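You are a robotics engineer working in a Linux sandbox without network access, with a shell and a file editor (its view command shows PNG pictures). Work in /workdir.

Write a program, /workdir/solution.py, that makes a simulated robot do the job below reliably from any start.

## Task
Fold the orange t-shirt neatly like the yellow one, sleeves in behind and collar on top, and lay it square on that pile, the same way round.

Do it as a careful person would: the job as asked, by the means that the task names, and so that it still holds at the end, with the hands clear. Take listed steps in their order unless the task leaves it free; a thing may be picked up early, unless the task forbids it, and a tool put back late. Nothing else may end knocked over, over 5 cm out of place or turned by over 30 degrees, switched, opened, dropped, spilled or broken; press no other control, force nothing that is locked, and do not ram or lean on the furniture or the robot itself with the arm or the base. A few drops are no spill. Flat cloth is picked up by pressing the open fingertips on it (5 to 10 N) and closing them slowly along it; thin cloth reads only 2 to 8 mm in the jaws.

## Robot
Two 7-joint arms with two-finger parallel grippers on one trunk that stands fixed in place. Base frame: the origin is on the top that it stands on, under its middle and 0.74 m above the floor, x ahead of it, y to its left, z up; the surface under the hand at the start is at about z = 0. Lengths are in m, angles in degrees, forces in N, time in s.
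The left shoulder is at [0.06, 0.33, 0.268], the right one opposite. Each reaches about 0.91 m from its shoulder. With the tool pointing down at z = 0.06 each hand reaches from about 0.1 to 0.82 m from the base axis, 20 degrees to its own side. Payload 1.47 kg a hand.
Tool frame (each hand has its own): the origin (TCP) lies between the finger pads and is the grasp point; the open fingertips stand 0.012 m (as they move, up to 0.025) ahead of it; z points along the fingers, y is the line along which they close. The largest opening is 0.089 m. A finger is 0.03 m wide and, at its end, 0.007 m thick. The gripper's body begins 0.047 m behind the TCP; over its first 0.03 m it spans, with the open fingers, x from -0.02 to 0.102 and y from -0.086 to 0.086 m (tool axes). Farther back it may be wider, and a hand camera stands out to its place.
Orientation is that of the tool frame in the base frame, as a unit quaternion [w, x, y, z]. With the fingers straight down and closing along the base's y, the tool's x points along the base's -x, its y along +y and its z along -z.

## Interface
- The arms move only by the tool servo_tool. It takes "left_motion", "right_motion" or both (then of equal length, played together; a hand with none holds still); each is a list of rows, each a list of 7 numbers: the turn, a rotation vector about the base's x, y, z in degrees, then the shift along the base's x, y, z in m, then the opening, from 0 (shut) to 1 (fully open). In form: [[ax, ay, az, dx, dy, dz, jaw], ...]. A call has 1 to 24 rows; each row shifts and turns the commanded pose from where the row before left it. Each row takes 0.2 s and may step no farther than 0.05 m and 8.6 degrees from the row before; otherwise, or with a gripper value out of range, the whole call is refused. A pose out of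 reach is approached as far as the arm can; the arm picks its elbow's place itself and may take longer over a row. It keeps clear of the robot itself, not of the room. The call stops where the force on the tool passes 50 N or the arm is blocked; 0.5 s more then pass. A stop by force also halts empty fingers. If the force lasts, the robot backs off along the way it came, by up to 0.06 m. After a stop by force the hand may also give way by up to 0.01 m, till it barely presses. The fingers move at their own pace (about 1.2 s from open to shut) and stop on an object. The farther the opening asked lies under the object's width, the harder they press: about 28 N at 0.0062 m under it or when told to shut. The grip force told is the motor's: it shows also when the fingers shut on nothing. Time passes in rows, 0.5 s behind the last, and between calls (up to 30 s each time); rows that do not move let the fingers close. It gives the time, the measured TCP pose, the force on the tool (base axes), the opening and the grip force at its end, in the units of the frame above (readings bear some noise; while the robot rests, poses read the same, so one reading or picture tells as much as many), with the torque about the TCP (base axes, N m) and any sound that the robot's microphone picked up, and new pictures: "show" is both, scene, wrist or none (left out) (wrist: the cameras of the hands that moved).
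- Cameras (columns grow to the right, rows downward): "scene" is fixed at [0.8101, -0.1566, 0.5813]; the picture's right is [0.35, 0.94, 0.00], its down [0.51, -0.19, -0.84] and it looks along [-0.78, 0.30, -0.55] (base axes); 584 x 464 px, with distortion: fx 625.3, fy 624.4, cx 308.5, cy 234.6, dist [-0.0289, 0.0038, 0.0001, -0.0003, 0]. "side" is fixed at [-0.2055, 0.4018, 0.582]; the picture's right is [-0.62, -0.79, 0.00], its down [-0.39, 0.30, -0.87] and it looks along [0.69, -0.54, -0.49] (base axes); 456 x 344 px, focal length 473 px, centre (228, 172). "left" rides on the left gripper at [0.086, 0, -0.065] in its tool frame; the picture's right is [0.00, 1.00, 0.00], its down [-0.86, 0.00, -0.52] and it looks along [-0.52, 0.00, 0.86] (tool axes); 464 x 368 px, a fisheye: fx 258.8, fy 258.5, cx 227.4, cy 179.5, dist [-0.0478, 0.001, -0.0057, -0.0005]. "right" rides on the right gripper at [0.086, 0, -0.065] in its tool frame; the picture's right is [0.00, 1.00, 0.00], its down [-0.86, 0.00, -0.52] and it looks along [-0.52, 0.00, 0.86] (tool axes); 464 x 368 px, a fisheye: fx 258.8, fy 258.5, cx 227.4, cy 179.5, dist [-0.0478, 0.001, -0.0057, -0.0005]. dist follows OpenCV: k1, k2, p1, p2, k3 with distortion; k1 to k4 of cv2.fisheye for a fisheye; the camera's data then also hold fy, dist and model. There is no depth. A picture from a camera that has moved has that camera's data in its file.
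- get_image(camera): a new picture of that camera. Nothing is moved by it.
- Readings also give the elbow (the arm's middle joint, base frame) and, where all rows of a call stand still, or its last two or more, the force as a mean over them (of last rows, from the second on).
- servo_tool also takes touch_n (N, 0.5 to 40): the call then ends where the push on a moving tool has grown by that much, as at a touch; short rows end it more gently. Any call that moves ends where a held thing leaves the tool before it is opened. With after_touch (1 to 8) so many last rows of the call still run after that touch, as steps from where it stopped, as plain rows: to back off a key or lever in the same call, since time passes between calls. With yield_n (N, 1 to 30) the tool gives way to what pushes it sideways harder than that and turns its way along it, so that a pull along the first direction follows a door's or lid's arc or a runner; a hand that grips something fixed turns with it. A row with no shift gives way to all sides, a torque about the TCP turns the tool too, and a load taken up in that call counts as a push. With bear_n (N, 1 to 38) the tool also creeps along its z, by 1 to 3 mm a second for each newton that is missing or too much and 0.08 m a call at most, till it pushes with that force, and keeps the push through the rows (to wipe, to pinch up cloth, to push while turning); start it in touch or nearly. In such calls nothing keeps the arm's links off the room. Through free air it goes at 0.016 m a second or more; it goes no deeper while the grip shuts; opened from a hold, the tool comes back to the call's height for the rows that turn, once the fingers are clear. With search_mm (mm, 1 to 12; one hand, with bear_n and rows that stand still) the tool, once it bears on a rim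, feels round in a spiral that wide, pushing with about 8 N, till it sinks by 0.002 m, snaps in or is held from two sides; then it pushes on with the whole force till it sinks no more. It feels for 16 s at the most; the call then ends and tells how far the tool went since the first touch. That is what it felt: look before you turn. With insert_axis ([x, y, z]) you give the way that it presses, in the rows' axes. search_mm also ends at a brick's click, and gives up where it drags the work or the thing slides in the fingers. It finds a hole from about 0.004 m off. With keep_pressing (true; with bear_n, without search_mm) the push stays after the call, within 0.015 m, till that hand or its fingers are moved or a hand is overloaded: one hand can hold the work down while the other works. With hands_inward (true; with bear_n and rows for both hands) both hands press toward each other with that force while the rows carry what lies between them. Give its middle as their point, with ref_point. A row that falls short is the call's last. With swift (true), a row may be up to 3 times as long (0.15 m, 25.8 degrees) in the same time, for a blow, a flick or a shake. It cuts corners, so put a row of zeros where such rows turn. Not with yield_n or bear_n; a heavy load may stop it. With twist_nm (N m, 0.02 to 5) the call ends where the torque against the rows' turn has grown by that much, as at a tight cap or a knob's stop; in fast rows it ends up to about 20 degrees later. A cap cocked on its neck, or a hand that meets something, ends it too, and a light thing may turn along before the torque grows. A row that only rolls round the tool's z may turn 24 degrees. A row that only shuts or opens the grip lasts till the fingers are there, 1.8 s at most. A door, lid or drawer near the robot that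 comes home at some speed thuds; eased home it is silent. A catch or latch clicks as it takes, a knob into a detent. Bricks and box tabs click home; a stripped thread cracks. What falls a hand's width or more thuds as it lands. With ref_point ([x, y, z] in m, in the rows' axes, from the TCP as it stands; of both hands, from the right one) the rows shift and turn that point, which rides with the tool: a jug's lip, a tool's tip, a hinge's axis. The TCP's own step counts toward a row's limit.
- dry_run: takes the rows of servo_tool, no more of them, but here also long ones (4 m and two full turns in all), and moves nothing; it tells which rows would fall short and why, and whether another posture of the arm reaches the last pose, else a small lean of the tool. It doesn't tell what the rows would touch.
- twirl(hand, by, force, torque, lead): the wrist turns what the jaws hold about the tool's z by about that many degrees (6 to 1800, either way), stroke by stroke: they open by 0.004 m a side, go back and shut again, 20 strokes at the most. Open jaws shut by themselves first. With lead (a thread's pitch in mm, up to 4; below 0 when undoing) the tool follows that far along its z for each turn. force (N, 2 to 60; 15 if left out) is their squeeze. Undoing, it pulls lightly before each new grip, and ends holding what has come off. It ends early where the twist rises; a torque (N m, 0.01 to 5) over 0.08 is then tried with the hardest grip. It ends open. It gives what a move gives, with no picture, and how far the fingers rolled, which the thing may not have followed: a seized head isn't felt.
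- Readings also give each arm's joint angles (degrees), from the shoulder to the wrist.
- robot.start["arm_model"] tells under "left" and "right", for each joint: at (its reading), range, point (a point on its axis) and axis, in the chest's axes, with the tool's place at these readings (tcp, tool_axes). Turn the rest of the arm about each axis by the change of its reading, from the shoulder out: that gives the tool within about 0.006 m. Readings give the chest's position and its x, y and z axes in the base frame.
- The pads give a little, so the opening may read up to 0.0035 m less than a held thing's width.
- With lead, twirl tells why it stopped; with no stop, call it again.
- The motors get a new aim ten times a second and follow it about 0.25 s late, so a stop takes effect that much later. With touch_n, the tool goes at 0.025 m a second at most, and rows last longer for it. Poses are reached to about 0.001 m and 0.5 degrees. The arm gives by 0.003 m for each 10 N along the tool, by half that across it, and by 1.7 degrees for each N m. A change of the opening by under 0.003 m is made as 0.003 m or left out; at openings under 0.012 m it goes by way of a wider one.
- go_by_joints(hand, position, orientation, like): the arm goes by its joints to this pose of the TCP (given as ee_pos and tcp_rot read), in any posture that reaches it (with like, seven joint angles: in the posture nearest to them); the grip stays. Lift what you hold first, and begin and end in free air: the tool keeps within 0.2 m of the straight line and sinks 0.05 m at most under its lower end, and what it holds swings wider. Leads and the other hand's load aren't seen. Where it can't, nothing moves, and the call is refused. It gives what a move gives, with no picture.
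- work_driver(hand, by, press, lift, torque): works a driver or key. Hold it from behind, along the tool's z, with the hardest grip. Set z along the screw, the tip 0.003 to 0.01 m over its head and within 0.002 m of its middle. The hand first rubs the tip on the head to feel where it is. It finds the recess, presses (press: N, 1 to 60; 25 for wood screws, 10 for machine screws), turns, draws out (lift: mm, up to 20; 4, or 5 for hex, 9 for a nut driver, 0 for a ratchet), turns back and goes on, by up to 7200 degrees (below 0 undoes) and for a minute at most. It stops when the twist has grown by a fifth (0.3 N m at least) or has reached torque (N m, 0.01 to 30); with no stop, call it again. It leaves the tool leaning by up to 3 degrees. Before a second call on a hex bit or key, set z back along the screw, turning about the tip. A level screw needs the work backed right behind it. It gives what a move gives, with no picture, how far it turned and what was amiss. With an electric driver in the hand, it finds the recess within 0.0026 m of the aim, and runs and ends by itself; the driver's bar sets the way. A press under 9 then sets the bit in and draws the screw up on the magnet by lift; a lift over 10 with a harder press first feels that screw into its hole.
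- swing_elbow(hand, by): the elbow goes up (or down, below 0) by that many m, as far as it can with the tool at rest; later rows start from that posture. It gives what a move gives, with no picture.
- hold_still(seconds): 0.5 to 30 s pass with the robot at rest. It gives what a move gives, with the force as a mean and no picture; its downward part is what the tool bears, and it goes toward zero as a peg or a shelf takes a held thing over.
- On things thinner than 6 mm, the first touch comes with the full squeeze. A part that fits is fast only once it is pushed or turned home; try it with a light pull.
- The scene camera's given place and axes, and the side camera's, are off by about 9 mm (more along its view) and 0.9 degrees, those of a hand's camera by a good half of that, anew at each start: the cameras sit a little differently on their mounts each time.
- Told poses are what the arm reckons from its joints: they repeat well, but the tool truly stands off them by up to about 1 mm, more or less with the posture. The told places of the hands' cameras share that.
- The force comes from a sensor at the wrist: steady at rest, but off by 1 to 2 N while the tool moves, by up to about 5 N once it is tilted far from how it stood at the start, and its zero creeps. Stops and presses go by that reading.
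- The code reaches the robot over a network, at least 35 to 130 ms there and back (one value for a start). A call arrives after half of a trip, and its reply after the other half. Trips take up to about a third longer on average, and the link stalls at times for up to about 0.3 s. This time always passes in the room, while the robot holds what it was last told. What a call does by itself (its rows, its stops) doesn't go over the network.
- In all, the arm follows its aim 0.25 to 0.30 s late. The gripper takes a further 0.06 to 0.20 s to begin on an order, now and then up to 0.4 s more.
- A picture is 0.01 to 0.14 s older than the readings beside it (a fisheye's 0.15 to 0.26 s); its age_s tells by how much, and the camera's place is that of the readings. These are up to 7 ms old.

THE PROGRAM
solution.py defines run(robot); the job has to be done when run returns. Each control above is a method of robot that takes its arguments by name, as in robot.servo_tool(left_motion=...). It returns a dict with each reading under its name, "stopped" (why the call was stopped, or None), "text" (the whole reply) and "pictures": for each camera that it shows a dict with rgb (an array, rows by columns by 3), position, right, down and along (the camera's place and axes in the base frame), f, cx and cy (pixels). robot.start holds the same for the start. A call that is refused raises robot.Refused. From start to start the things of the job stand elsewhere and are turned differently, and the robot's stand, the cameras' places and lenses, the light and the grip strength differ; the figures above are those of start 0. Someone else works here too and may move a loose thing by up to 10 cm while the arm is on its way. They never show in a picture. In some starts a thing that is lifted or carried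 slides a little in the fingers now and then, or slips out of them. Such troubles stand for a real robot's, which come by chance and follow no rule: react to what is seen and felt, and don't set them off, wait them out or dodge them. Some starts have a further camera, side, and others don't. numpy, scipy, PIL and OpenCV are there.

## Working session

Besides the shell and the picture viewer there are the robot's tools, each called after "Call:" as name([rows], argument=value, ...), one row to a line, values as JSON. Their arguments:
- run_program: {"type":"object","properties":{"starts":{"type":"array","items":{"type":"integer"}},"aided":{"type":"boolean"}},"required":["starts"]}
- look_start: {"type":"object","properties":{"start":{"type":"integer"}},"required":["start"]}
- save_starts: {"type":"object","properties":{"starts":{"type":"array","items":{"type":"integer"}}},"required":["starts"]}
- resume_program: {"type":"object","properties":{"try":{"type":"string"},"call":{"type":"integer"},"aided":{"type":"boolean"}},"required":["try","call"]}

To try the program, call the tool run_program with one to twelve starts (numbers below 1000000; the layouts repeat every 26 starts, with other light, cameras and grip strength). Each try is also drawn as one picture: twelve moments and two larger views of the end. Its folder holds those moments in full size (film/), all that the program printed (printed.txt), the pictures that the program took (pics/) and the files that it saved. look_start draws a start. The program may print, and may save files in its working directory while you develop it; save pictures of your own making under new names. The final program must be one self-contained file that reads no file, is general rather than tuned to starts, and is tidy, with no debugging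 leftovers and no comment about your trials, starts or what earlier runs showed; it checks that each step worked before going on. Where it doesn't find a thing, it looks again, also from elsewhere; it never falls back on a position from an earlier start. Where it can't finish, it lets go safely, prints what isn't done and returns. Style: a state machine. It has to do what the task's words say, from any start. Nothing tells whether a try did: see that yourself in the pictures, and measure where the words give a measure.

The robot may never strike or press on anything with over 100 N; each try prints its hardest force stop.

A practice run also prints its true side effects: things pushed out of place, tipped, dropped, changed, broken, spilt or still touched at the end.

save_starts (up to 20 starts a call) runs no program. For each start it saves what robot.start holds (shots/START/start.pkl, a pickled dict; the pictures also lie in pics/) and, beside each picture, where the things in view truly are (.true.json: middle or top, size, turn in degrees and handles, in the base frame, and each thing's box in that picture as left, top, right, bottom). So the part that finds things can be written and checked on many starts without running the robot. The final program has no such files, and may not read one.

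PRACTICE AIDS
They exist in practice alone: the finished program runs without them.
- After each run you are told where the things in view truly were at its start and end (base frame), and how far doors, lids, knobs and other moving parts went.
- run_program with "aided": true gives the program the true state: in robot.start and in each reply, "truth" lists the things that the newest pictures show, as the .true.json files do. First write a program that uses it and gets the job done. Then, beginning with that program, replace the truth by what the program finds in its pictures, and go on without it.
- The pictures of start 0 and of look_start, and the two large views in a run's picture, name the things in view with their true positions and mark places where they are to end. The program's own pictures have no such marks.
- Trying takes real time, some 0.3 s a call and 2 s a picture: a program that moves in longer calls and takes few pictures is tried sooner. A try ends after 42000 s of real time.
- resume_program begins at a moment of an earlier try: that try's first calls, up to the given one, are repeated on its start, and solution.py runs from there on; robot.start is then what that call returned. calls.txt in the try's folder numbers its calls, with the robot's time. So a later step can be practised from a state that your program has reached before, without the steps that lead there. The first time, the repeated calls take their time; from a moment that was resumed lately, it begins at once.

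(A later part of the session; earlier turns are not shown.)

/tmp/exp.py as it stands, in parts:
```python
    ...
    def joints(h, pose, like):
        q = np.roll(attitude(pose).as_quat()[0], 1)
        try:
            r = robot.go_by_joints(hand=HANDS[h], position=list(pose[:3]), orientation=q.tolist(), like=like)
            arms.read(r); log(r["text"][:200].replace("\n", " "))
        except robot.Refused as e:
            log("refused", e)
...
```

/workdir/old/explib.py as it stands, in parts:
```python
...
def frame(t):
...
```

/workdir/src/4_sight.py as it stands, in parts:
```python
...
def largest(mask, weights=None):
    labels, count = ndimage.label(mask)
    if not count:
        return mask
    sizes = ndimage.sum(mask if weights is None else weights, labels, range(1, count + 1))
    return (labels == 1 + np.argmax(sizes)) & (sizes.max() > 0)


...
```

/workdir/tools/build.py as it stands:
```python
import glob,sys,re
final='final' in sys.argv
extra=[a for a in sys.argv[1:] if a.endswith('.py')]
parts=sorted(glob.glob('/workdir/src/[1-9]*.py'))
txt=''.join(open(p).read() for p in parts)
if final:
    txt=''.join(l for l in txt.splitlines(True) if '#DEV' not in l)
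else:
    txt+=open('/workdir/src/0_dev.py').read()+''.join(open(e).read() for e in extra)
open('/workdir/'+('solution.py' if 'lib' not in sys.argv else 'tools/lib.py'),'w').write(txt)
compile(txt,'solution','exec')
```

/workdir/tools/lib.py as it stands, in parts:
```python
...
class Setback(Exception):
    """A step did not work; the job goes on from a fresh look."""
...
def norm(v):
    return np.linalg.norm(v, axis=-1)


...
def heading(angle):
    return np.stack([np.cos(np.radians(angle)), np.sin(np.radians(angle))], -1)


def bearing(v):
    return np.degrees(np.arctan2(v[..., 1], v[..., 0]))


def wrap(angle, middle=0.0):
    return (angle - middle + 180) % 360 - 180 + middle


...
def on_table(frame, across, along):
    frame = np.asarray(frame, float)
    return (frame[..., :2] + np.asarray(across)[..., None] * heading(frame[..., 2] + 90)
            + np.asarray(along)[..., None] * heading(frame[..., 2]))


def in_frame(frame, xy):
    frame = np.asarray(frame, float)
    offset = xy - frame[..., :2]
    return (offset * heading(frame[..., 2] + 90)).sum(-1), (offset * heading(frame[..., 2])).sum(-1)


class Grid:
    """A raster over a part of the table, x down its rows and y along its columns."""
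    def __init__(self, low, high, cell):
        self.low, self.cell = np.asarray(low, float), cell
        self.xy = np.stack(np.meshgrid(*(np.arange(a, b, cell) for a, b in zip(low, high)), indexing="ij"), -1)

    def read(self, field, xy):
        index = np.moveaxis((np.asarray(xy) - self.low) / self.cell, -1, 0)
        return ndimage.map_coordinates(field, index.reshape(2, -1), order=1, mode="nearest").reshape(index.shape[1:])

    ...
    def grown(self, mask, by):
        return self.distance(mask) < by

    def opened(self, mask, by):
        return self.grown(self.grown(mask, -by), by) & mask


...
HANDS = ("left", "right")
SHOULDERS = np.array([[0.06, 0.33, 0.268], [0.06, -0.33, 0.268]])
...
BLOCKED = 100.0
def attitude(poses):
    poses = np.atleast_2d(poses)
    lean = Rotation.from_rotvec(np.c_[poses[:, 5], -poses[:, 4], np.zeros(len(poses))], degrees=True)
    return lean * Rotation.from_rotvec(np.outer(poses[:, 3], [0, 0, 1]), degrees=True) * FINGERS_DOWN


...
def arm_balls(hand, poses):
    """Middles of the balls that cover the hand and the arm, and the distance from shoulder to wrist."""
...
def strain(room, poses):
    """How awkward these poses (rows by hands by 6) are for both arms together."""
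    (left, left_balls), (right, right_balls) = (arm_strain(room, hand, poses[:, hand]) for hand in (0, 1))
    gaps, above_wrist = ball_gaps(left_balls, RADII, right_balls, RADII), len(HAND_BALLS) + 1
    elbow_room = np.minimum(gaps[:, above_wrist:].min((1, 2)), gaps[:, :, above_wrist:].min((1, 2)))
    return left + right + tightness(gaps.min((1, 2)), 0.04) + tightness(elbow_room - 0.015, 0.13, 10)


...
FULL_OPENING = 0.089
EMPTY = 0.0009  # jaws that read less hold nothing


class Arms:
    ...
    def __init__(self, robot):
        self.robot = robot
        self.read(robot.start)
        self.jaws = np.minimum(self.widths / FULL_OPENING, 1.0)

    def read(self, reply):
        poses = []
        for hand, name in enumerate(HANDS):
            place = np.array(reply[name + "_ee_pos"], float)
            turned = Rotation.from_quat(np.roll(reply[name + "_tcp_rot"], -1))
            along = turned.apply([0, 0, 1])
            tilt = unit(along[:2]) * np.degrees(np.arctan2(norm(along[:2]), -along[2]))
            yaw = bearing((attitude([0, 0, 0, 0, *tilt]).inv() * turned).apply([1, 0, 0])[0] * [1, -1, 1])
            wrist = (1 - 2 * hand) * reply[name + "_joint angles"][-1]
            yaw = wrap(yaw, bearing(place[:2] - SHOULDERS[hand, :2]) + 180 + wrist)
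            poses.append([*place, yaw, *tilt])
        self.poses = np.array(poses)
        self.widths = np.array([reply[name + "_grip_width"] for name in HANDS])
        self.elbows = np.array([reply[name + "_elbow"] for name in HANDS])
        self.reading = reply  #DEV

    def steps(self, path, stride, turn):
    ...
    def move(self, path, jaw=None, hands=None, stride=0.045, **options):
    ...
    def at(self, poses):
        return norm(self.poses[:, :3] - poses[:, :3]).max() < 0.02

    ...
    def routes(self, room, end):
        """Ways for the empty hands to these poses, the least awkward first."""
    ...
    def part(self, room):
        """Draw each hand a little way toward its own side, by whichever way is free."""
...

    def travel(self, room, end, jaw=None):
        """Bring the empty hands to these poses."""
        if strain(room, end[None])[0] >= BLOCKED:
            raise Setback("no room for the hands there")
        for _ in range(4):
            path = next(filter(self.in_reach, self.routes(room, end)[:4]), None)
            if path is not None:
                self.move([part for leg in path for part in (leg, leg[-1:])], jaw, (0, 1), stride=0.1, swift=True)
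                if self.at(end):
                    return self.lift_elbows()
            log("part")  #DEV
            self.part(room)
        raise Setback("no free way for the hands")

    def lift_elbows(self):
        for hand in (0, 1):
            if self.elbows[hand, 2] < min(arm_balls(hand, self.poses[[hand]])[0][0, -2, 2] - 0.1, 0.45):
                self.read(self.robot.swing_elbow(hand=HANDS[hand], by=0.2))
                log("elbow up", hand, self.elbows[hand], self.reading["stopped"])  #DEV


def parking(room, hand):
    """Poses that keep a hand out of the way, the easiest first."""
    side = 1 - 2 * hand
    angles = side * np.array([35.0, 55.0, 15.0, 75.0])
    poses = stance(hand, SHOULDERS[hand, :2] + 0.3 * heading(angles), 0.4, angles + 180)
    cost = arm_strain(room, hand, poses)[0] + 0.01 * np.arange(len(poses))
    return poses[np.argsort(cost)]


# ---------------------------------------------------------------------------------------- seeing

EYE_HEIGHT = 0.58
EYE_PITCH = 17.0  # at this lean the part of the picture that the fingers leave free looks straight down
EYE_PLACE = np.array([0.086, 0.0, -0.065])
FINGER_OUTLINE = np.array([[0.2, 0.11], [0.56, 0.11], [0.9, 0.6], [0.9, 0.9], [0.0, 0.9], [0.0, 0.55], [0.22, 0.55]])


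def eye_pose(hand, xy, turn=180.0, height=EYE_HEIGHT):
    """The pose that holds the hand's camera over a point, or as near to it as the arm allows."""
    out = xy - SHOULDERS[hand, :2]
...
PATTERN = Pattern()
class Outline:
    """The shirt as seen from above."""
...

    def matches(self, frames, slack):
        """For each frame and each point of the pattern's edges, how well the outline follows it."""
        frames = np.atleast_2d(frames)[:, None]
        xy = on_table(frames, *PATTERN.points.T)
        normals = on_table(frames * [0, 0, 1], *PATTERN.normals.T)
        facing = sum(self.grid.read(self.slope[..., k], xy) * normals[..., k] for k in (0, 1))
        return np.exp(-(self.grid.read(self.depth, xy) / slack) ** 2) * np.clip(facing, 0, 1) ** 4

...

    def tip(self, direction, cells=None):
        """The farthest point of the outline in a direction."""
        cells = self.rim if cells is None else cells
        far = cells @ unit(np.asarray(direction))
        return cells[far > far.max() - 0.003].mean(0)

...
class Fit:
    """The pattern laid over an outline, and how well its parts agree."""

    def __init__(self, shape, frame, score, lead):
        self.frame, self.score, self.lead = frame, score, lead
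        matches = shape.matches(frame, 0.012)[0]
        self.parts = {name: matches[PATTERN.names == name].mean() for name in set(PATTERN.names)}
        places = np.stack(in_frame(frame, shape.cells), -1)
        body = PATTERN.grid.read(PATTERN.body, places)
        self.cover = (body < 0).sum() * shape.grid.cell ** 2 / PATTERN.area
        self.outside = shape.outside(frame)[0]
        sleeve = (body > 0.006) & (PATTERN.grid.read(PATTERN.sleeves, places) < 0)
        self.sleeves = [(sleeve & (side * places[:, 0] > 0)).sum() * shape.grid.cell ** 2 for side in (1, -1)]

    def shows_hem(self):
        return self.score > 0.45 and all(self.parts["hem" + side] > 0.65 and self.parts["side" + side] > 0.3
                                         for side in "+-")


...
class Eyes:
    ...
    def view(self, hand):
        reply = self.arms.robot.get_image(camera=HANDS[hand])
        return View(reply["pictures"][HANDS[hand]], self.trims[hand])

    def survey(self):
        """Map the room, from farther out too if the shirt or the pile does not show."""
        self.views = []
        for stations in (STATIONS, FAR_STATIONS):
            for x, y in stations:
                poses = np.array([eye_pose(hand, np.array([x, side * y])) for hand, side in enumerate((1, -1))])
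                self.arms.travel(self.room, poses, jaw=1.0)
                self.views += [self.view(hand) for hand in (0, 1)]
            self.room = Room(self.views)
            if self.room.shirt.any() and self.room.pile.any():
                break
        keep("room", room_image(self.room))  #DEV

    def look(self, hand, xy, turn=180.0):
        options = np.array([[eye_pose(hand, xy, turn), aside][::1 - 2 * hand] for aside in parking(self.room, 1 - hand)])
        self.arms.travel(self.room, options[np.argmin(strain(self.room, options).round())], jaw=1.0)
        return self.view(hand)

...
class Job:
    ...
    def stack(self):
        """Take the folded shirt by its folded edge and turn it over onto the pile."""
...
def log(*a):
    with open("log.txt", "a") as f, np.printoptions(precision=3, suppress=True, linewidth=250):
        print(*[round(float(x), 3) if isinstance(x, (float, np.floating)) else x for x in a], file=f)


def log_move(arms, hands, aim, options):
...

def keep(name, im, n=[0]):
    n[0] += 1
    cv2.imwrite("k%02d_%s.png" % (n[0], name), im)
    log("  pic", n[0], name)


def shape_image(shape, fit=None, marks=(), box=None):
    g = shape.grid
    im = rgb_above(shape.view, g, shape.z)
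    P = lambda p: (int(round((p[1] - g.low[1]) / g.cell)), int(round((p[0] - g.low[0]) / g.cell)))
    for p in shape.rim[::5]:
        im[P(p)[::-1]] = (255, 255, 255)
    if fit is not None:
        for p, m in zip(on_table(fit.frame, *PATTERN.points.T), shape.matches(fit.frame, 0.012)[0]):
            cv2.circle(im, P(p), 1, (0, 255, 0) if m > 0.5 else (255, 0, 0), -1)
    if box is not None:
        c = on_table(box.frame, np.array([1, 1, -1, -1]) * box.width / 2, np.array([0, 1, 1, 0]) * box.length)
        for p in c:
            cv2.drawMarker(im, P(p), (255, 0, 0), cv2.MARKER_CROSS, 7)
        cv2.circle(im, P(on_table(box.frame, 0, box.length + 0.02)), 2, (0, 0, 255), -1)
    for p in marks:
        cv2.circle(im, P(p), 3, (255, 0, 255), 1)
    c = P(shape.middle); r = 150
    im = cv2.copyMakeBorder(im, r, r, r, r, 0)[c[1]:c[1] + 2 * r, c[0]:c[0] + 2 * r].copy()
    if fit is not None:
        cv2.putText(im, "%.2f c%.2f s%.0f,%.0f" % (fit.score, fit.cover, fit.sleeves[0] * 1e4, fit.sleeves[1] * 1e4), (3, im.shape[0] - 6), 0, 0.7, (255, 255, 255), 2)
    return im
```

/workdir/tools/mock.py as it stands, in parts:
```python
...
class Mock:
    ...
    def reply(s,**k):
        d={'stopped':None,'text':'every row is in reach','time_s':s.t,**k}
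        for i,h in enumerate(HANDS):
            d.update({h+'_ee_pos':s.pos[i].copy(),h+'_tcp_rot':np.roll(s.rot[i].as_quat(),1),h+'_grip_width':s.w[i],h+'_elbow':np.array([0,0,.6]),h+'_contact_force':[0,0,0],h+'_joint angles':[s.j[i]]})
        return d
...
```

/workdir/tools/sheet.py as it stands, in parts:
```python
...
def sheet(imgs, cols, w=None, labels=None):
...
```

View /workdir/view/a.png

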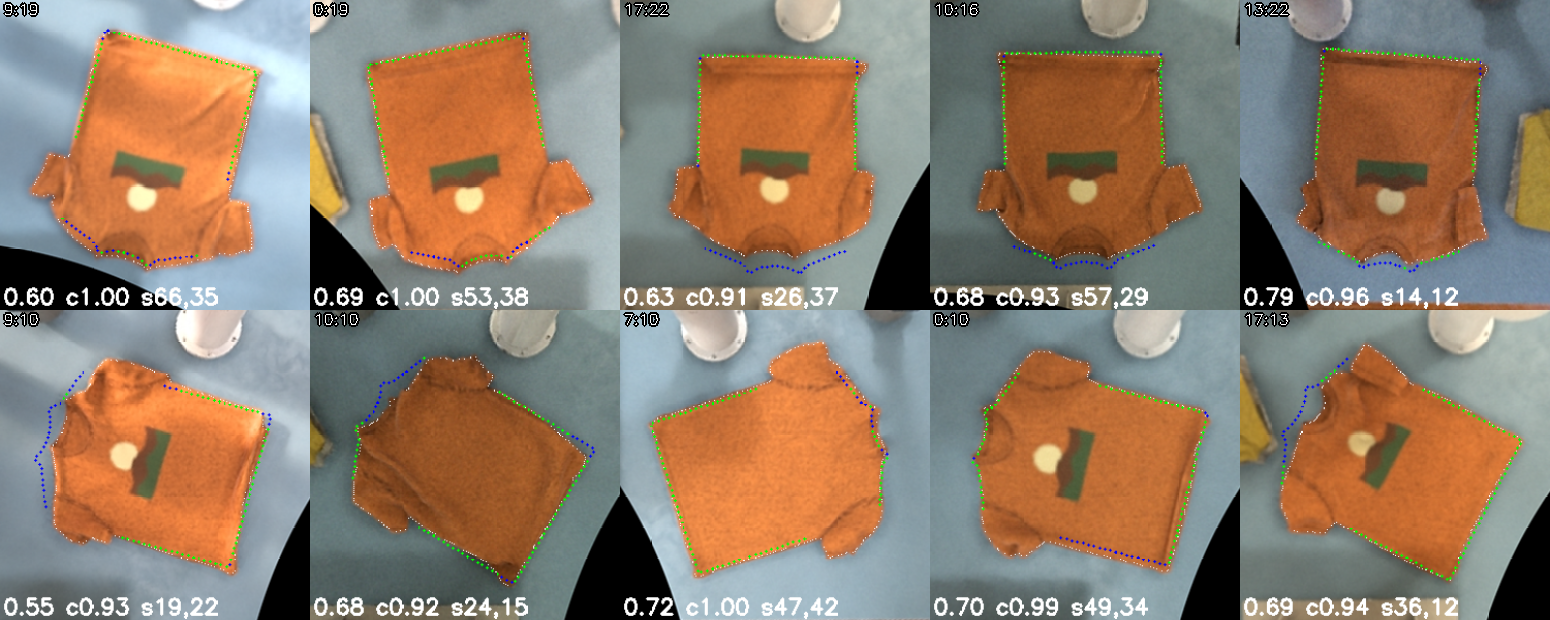

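```bash
cd /workdir; cp -r src old/src_017; python - <<'EOF'
import re
def sub(f,a,b,n=1):
    t=open(f).read(); assert t.count(a)>=1,(f,a[:50]); open(f,'w').write(t.replace(a,b) if n==0 else t.replace(a,b,n))
def cut(f,a,b,new):
    t=open(f).read(); i=t.index(a); j=t.index(b,i) if b else len(t); open(f,'w').write(t[:i]+new+t[j:])

# ---- arms
f='src/3_arms.py'
sub(f,'''        self.elbows = np.array([reply[name + "_elbow"] for name in HANDS])
''','''        self.elbows = np.array([reply[name + "_elbow"] for name in HANDS])
        self.flipped = np.array([abs(reply[name + "_joint angles"][2]) > 100 for name in HANDS])
''')
cut(f,'    def travel(self','def parking(','''    def travel(self, room, end, jaw=None):
        """Bring the empty hands to these poses."""
        if strain(room, end[None])[0] >= BLOCKED:
            raise Setback("no room for the hands there")
        for _ in range(4):
            path = next(filter(self.in_reach, self.routes(room, end)[:4]), None)
            if path is not None:
                self.move([part for leg in path for part in (leg, leg[-1:])], jaw, (0, 1), stride=0.1, swift=True)
                if self.at(end):
                    return
            log("part")  #DEV
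            self.part(room)
        raise Setback("no free way for the hands")

    def get_ready(self, room, poses, most_turn, most_stray):
        """If a wrist has far to turn for these poses or an elbow has strayed, park the arms and set their joints."""
        turns = np.clip(wrist_turns(poses), 20, 340)
        elbows = [arm_balls(hand, self.poses[[hand]])[0][0, -2] for hand in (0, 1)]

        def amiss():
            return (abs(turns - wrist_turns(self.poses)) > most_turn) | self.flipped

        if not (amiss() | (norm(self.elbows - elbows) > most_stray)).any():
            return
        parked = np.array([parking(room, hand)[0] for hand in (0, 1)])
        bearings = bearing(parked[:, :2] - SHOULDERS[:, :2])
        parked[:, 3] = bearings + np.clip(wrist_turns(self.poses), 40, 320)
        self.travel(room, parked)
        parked[:, 3] = bearings + turns
        for hand, side in enumerate((1, -1)):
            if amiss()[hand] or norm(self.elbows[hand] - arm_balls(hand, parked[[hand]])[0][0, -2]) > most_stray:
                try:
                    self.read(self.robot.go_by_joints(
                        hand=HANDS[hand], position=parked[hand, :3].tolist(),
                        orientation=np.roll(attitude(parked[hand]).as_quat()[0], 1).tolist(),
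                        like=[-side * bearings[hand], *PARKED_JOINTS, side * (turns[hand] - 180)]))
                    log_move(self, [hand], parked, ["joints"])  #DEV
                except self.robot.Refused:
                    log("joints refused", __import__("sys").exc_info()[1])  #DEV
                    continue


def wrist_turns(poses):
    return poses[:, 3] - bearing(poses[:, :2] - SHOULDERS[:, :2])


''')
sub(f,'EMPTY = 0.0009  # jaws that read less hold nothing\n','EMPTY = 0.0009  # jaws that read less hold nothing\nPARKED_JOINTS = (-32, 0, 118, 0, 94)  # the second to the sixth, with the elbow straight above the arm\n')
f='src/7_eyes.py'
sub(f,'''                self.arms.travel(self.room, poses, jaw=1.0)
''','''                self.go_to(poses)
''')
sub(f,'''        self.arms.travel(self.room, options[np.argmin(strain(self.room, options).round())], jaw=1.0)
''','''        self.go_to(options[np.argmin(strain(self.room, options).round())])
''')
sub(f,'''    def survey(self):''','''    def go_to(self, poses):
        self.arms.get_ready(self.room, poses, 100, 0.25)
        self.arms.travel(self.room, poses, jaw=1.0)

    def survey(self):''')

# ---- fit with scale and expectation
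f='src/5_shirt.py'
cut(f,'    def matches(self','    def tip(self','''    def matches(self, frames, slack, scale=(1, 1)):
        """For each frame and each point of the pattern's edges, how well the outline follows it."""
        frames = np.atleast_2d(frames)[:, None]
        xy = on_table(frames, *(PATTERN.points * scale).T)
        normals = on_table(frames * [0, 0, 1], *PATTERN.normals.T)
        facing = sum(self.grid.read(self.slope[..., k], xy) * normals[..., k] for k in (0, 1))
        return np.exp(-(self.grid.read(self.depth, xy) / slack) ** 2) * np.clip(facing, 0, 1) ** 4

    def score(self, frames, slack, scale=(1, 1)):
        """How well the pattern's edges show, less the share of the cloth that lies off the pattern."""
        cells = self.cells[::len(self.cells) // 211 + 1]
        places = np.stack(in_frame(np.atleast_2d(frames)[:, None], cells), -1) / scale
        outside = np.clip(PATTERN.grid.read(PATTERN.whole, places) / 0.015, 0, 1).mean(-1)
        return self.matches(frames, slack, scale).mean(-1) - 1.5 * outside

    def refined(self, frame):
        """The best fit near a frame; the cloth may be a little stretched or gathered."""
        def varied(step):
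            return frame + step[:3] * (0.01, 0.01, 3.0), 1 + 0.02 * np.clip(step[3:], (-2.5, -4), (3, 2.5))

        def misfit(step):
            moved, scale = varied(step)
            return 0.002 * (step[3:] ** 2).sum() - self.score(moved, 0.012, scale)[0]

        found = optimize.minimize(misfit, np.zeros(5), method="Nelder-Mead",
                                  options={"initial_simplex": np.r_[np.zeros((1, 5)), np.eye(5)], "xatol": 0.05})
        return Fit(self, *varied(found.x), -found.fun)

    def fit(self, expected=None):
        """The pattern as it best covers the outline; a fit in about the expected direction is favoured."""
        def favour(direction):
            return 0.2 * (expected is not None and abs(wrap(direction - expected)) < 45)

        shifts = np.mgrid[-0.06:0.061:0.015, -0.06:0.061:0.015].reshape(2, -1).T
        rough = []
        for direction in range(0, 360, 6):
            frames = np.c_[self.middle + shifts - 0.215 * heading(direction), np.full(len(shifts), direction)]
            scores = self.score(frames, 0.018) + favour(direction)
            rough.append((scores.max(), *frames[np.argmax(scores)]))
        rough = np.array(rough)
        peaks = rough[(rough[:, 0] >= np.roll(rough[:, 0], 1)) & (rough[:, 0] >= np.roll(rough[:, 0], -1))]
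        fits = [self.refined(peak[1:]) for peak in peaks[np.argsort(-peaks[:, 0])[:3]]]
        return max(fits, key=lambda fit: fit.score + favour(fit.frame[2]))

''')
cut(f,'    def __init__(self, shape, frame, score, lead)','    def shows_hem','''    def __init__(self, shape, frame, scale, score):
        self.frame, self.scale, self.score = frame, scale, score
        matches = shape.matches(frame, 0.012, scale)[0]
        self.parts = {name: matches[PATTERN.names == name].mean() for name in set(PATTERN.names)}
        places = np.stack(in_frame(frame, shape.cells), -1) / scale
        body = PATTERN.grid.read(PATTERN.body, places)
        self.cover = (body < 0).sum() * shape.grid.cell ** 2 / (PATTERN.area * np.prod(scale))
        sleeve = (body > 0.006) & (PATTERN.grid.read(PATTERN.sleeves, places) < 0)
        self.sleeves = [(sleeve & (side * places[:, 0] > 0)).sum() * shape.grid.cell ** 2 for side in (1, -1)]

    def is_flat(self):
        return self.score > 0.72 and self.cover > 0.95 and min(self.sleeves) > 10e-4

''')
f='src/0_dev.py'
sub(f,'zip(on_table(fit.frame, *PATTERN.points.T), shape.matches(fit.frame, 0.012)[0])','zip(on_table(fit.frame, *(PATTERN.points * fit.scale).T), shape.matches(fit.frame, 0.012, fit.scale)[0])')
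sub(f,'''    keep_placeholder''' if False else '''def keep(name, im, n=[0]):
    n[0] += 1''','''def stash(name, shape, **more):
    import pickle
    pickle.dump(dict(picture=shape.view.picture, axes=shape.view.axes, z=shape.z, low=shape.grid.low, mask=np.packbits(shape.mask), size=shape.mask.shape, **more), open("s%02d_%s.pkl" % (keep.__defaults__[0][0], name), "wb"))


def keep(name, im, n=[0]):
    n[0] += 1''')
EOF
python tools/build.py lib; cat > /tmp/fits.py <<'EOF'
import sys; sys.path.insert(0,'/workdir/tools')
from lib import *
import glob,re,time
from sheet import sheet
from pics import load
EOF
ls runs/017_start9/pics | head -5; ls runs/017_start9/pics | wc -l; cat tools/pics.py
```

```text
000_left.json
000_left.png
000_right.json
000_right.png
000_scene.json
116
import json,glob,cv2,numpy as np,os
def load(f):
    f=f.replace('.png','').replace('.json','')
    d=json.load(open(f+'.json'))
    p={k:(np.array(v) if isinstance(v,list) else v) for k,v in d.items()}
    p['rgb']=cv2.imread(f+'.png')[...,::-1].copy()
    return p
```

```bash
cd /workdir; cat >> /tmp/fits.py <<'EOF'
out=[];L=[]
for s in (0,2,3,6,7,8,9,10,13,16,17,23):
    lines=open(f'/workdir/runs/017_start{s}/log.txt').read().split('\n'); exp=None
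    for l in lines:
        if l.startswith('hang'):
            a=[np.array(x.split(),float) for x in re.findall(r'\[([^]]*)\]',l)]; w=bearing(a[2][:2]-a[1][:2]); exp=w+180*(l.split()[1]=='hem')
        if l.startswith('SETBACK cloth') or 'slipped' in l: exp=None
        m=re.match(r'  pic (\d+) look',l)
        if not m or int(m[1])==4: continue
        k=int(m[1]); im=cv2.imread(f'/workdir/runs/017_start{s}/k{k:02d}_look.png'); 
        if (s,k) in((8,16),(8,19),(8,22),(2,13),(2,19)): continue
        f=cv2.medianBlur(im,5).astype(float)+8; mask=(np.log(f[...,2]/f[...,0])>0.62)&(np.log(f[...,2]/f[...,1])>.3); mask[278:]=0
        g=Grid((0,0),(.5999,.5999),.002); mask=g.opened(ndimage.binary_fill_holes(largest(g.grown(g.grown(mask,.004),-.003))),.004)
        sh=Outline(g,mask,mask*False); t=time.time(); fit=sh.fit(exp); t=time.time()-t
        im=cv2.medianBlur(im,5)
        for p,mm in zip(on_table(fit.frame,*(PATTERN.points*fit.scale).T),sh.matches(fit.frame,.012,fit.scale)[0]): cv2.circle(im,(int(p[1]/.002),int(p[0]/.002)),2,(0,255,0) if mm>.5 else (255,0,0),-1)
        im[276:]=0; cv2.putText(im,'%.2f c%.2f %s%s'%(fit.score,fit.cover,'FLAT ' if fit.is_flat() else '','H' if fit.shows_hem() else ''),(2,296),0,.8,(255,255,255),2)
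        out.append(im); L.append('%d:%d %.2f %.2f'%(s,k,*fit.scale))
print(t)
cv2.imwrite('/workdir/view/a.png',sheet(out,11,142,L))
EOF
python /tmp/fits.py
```

```text
0.2018136978149414
```

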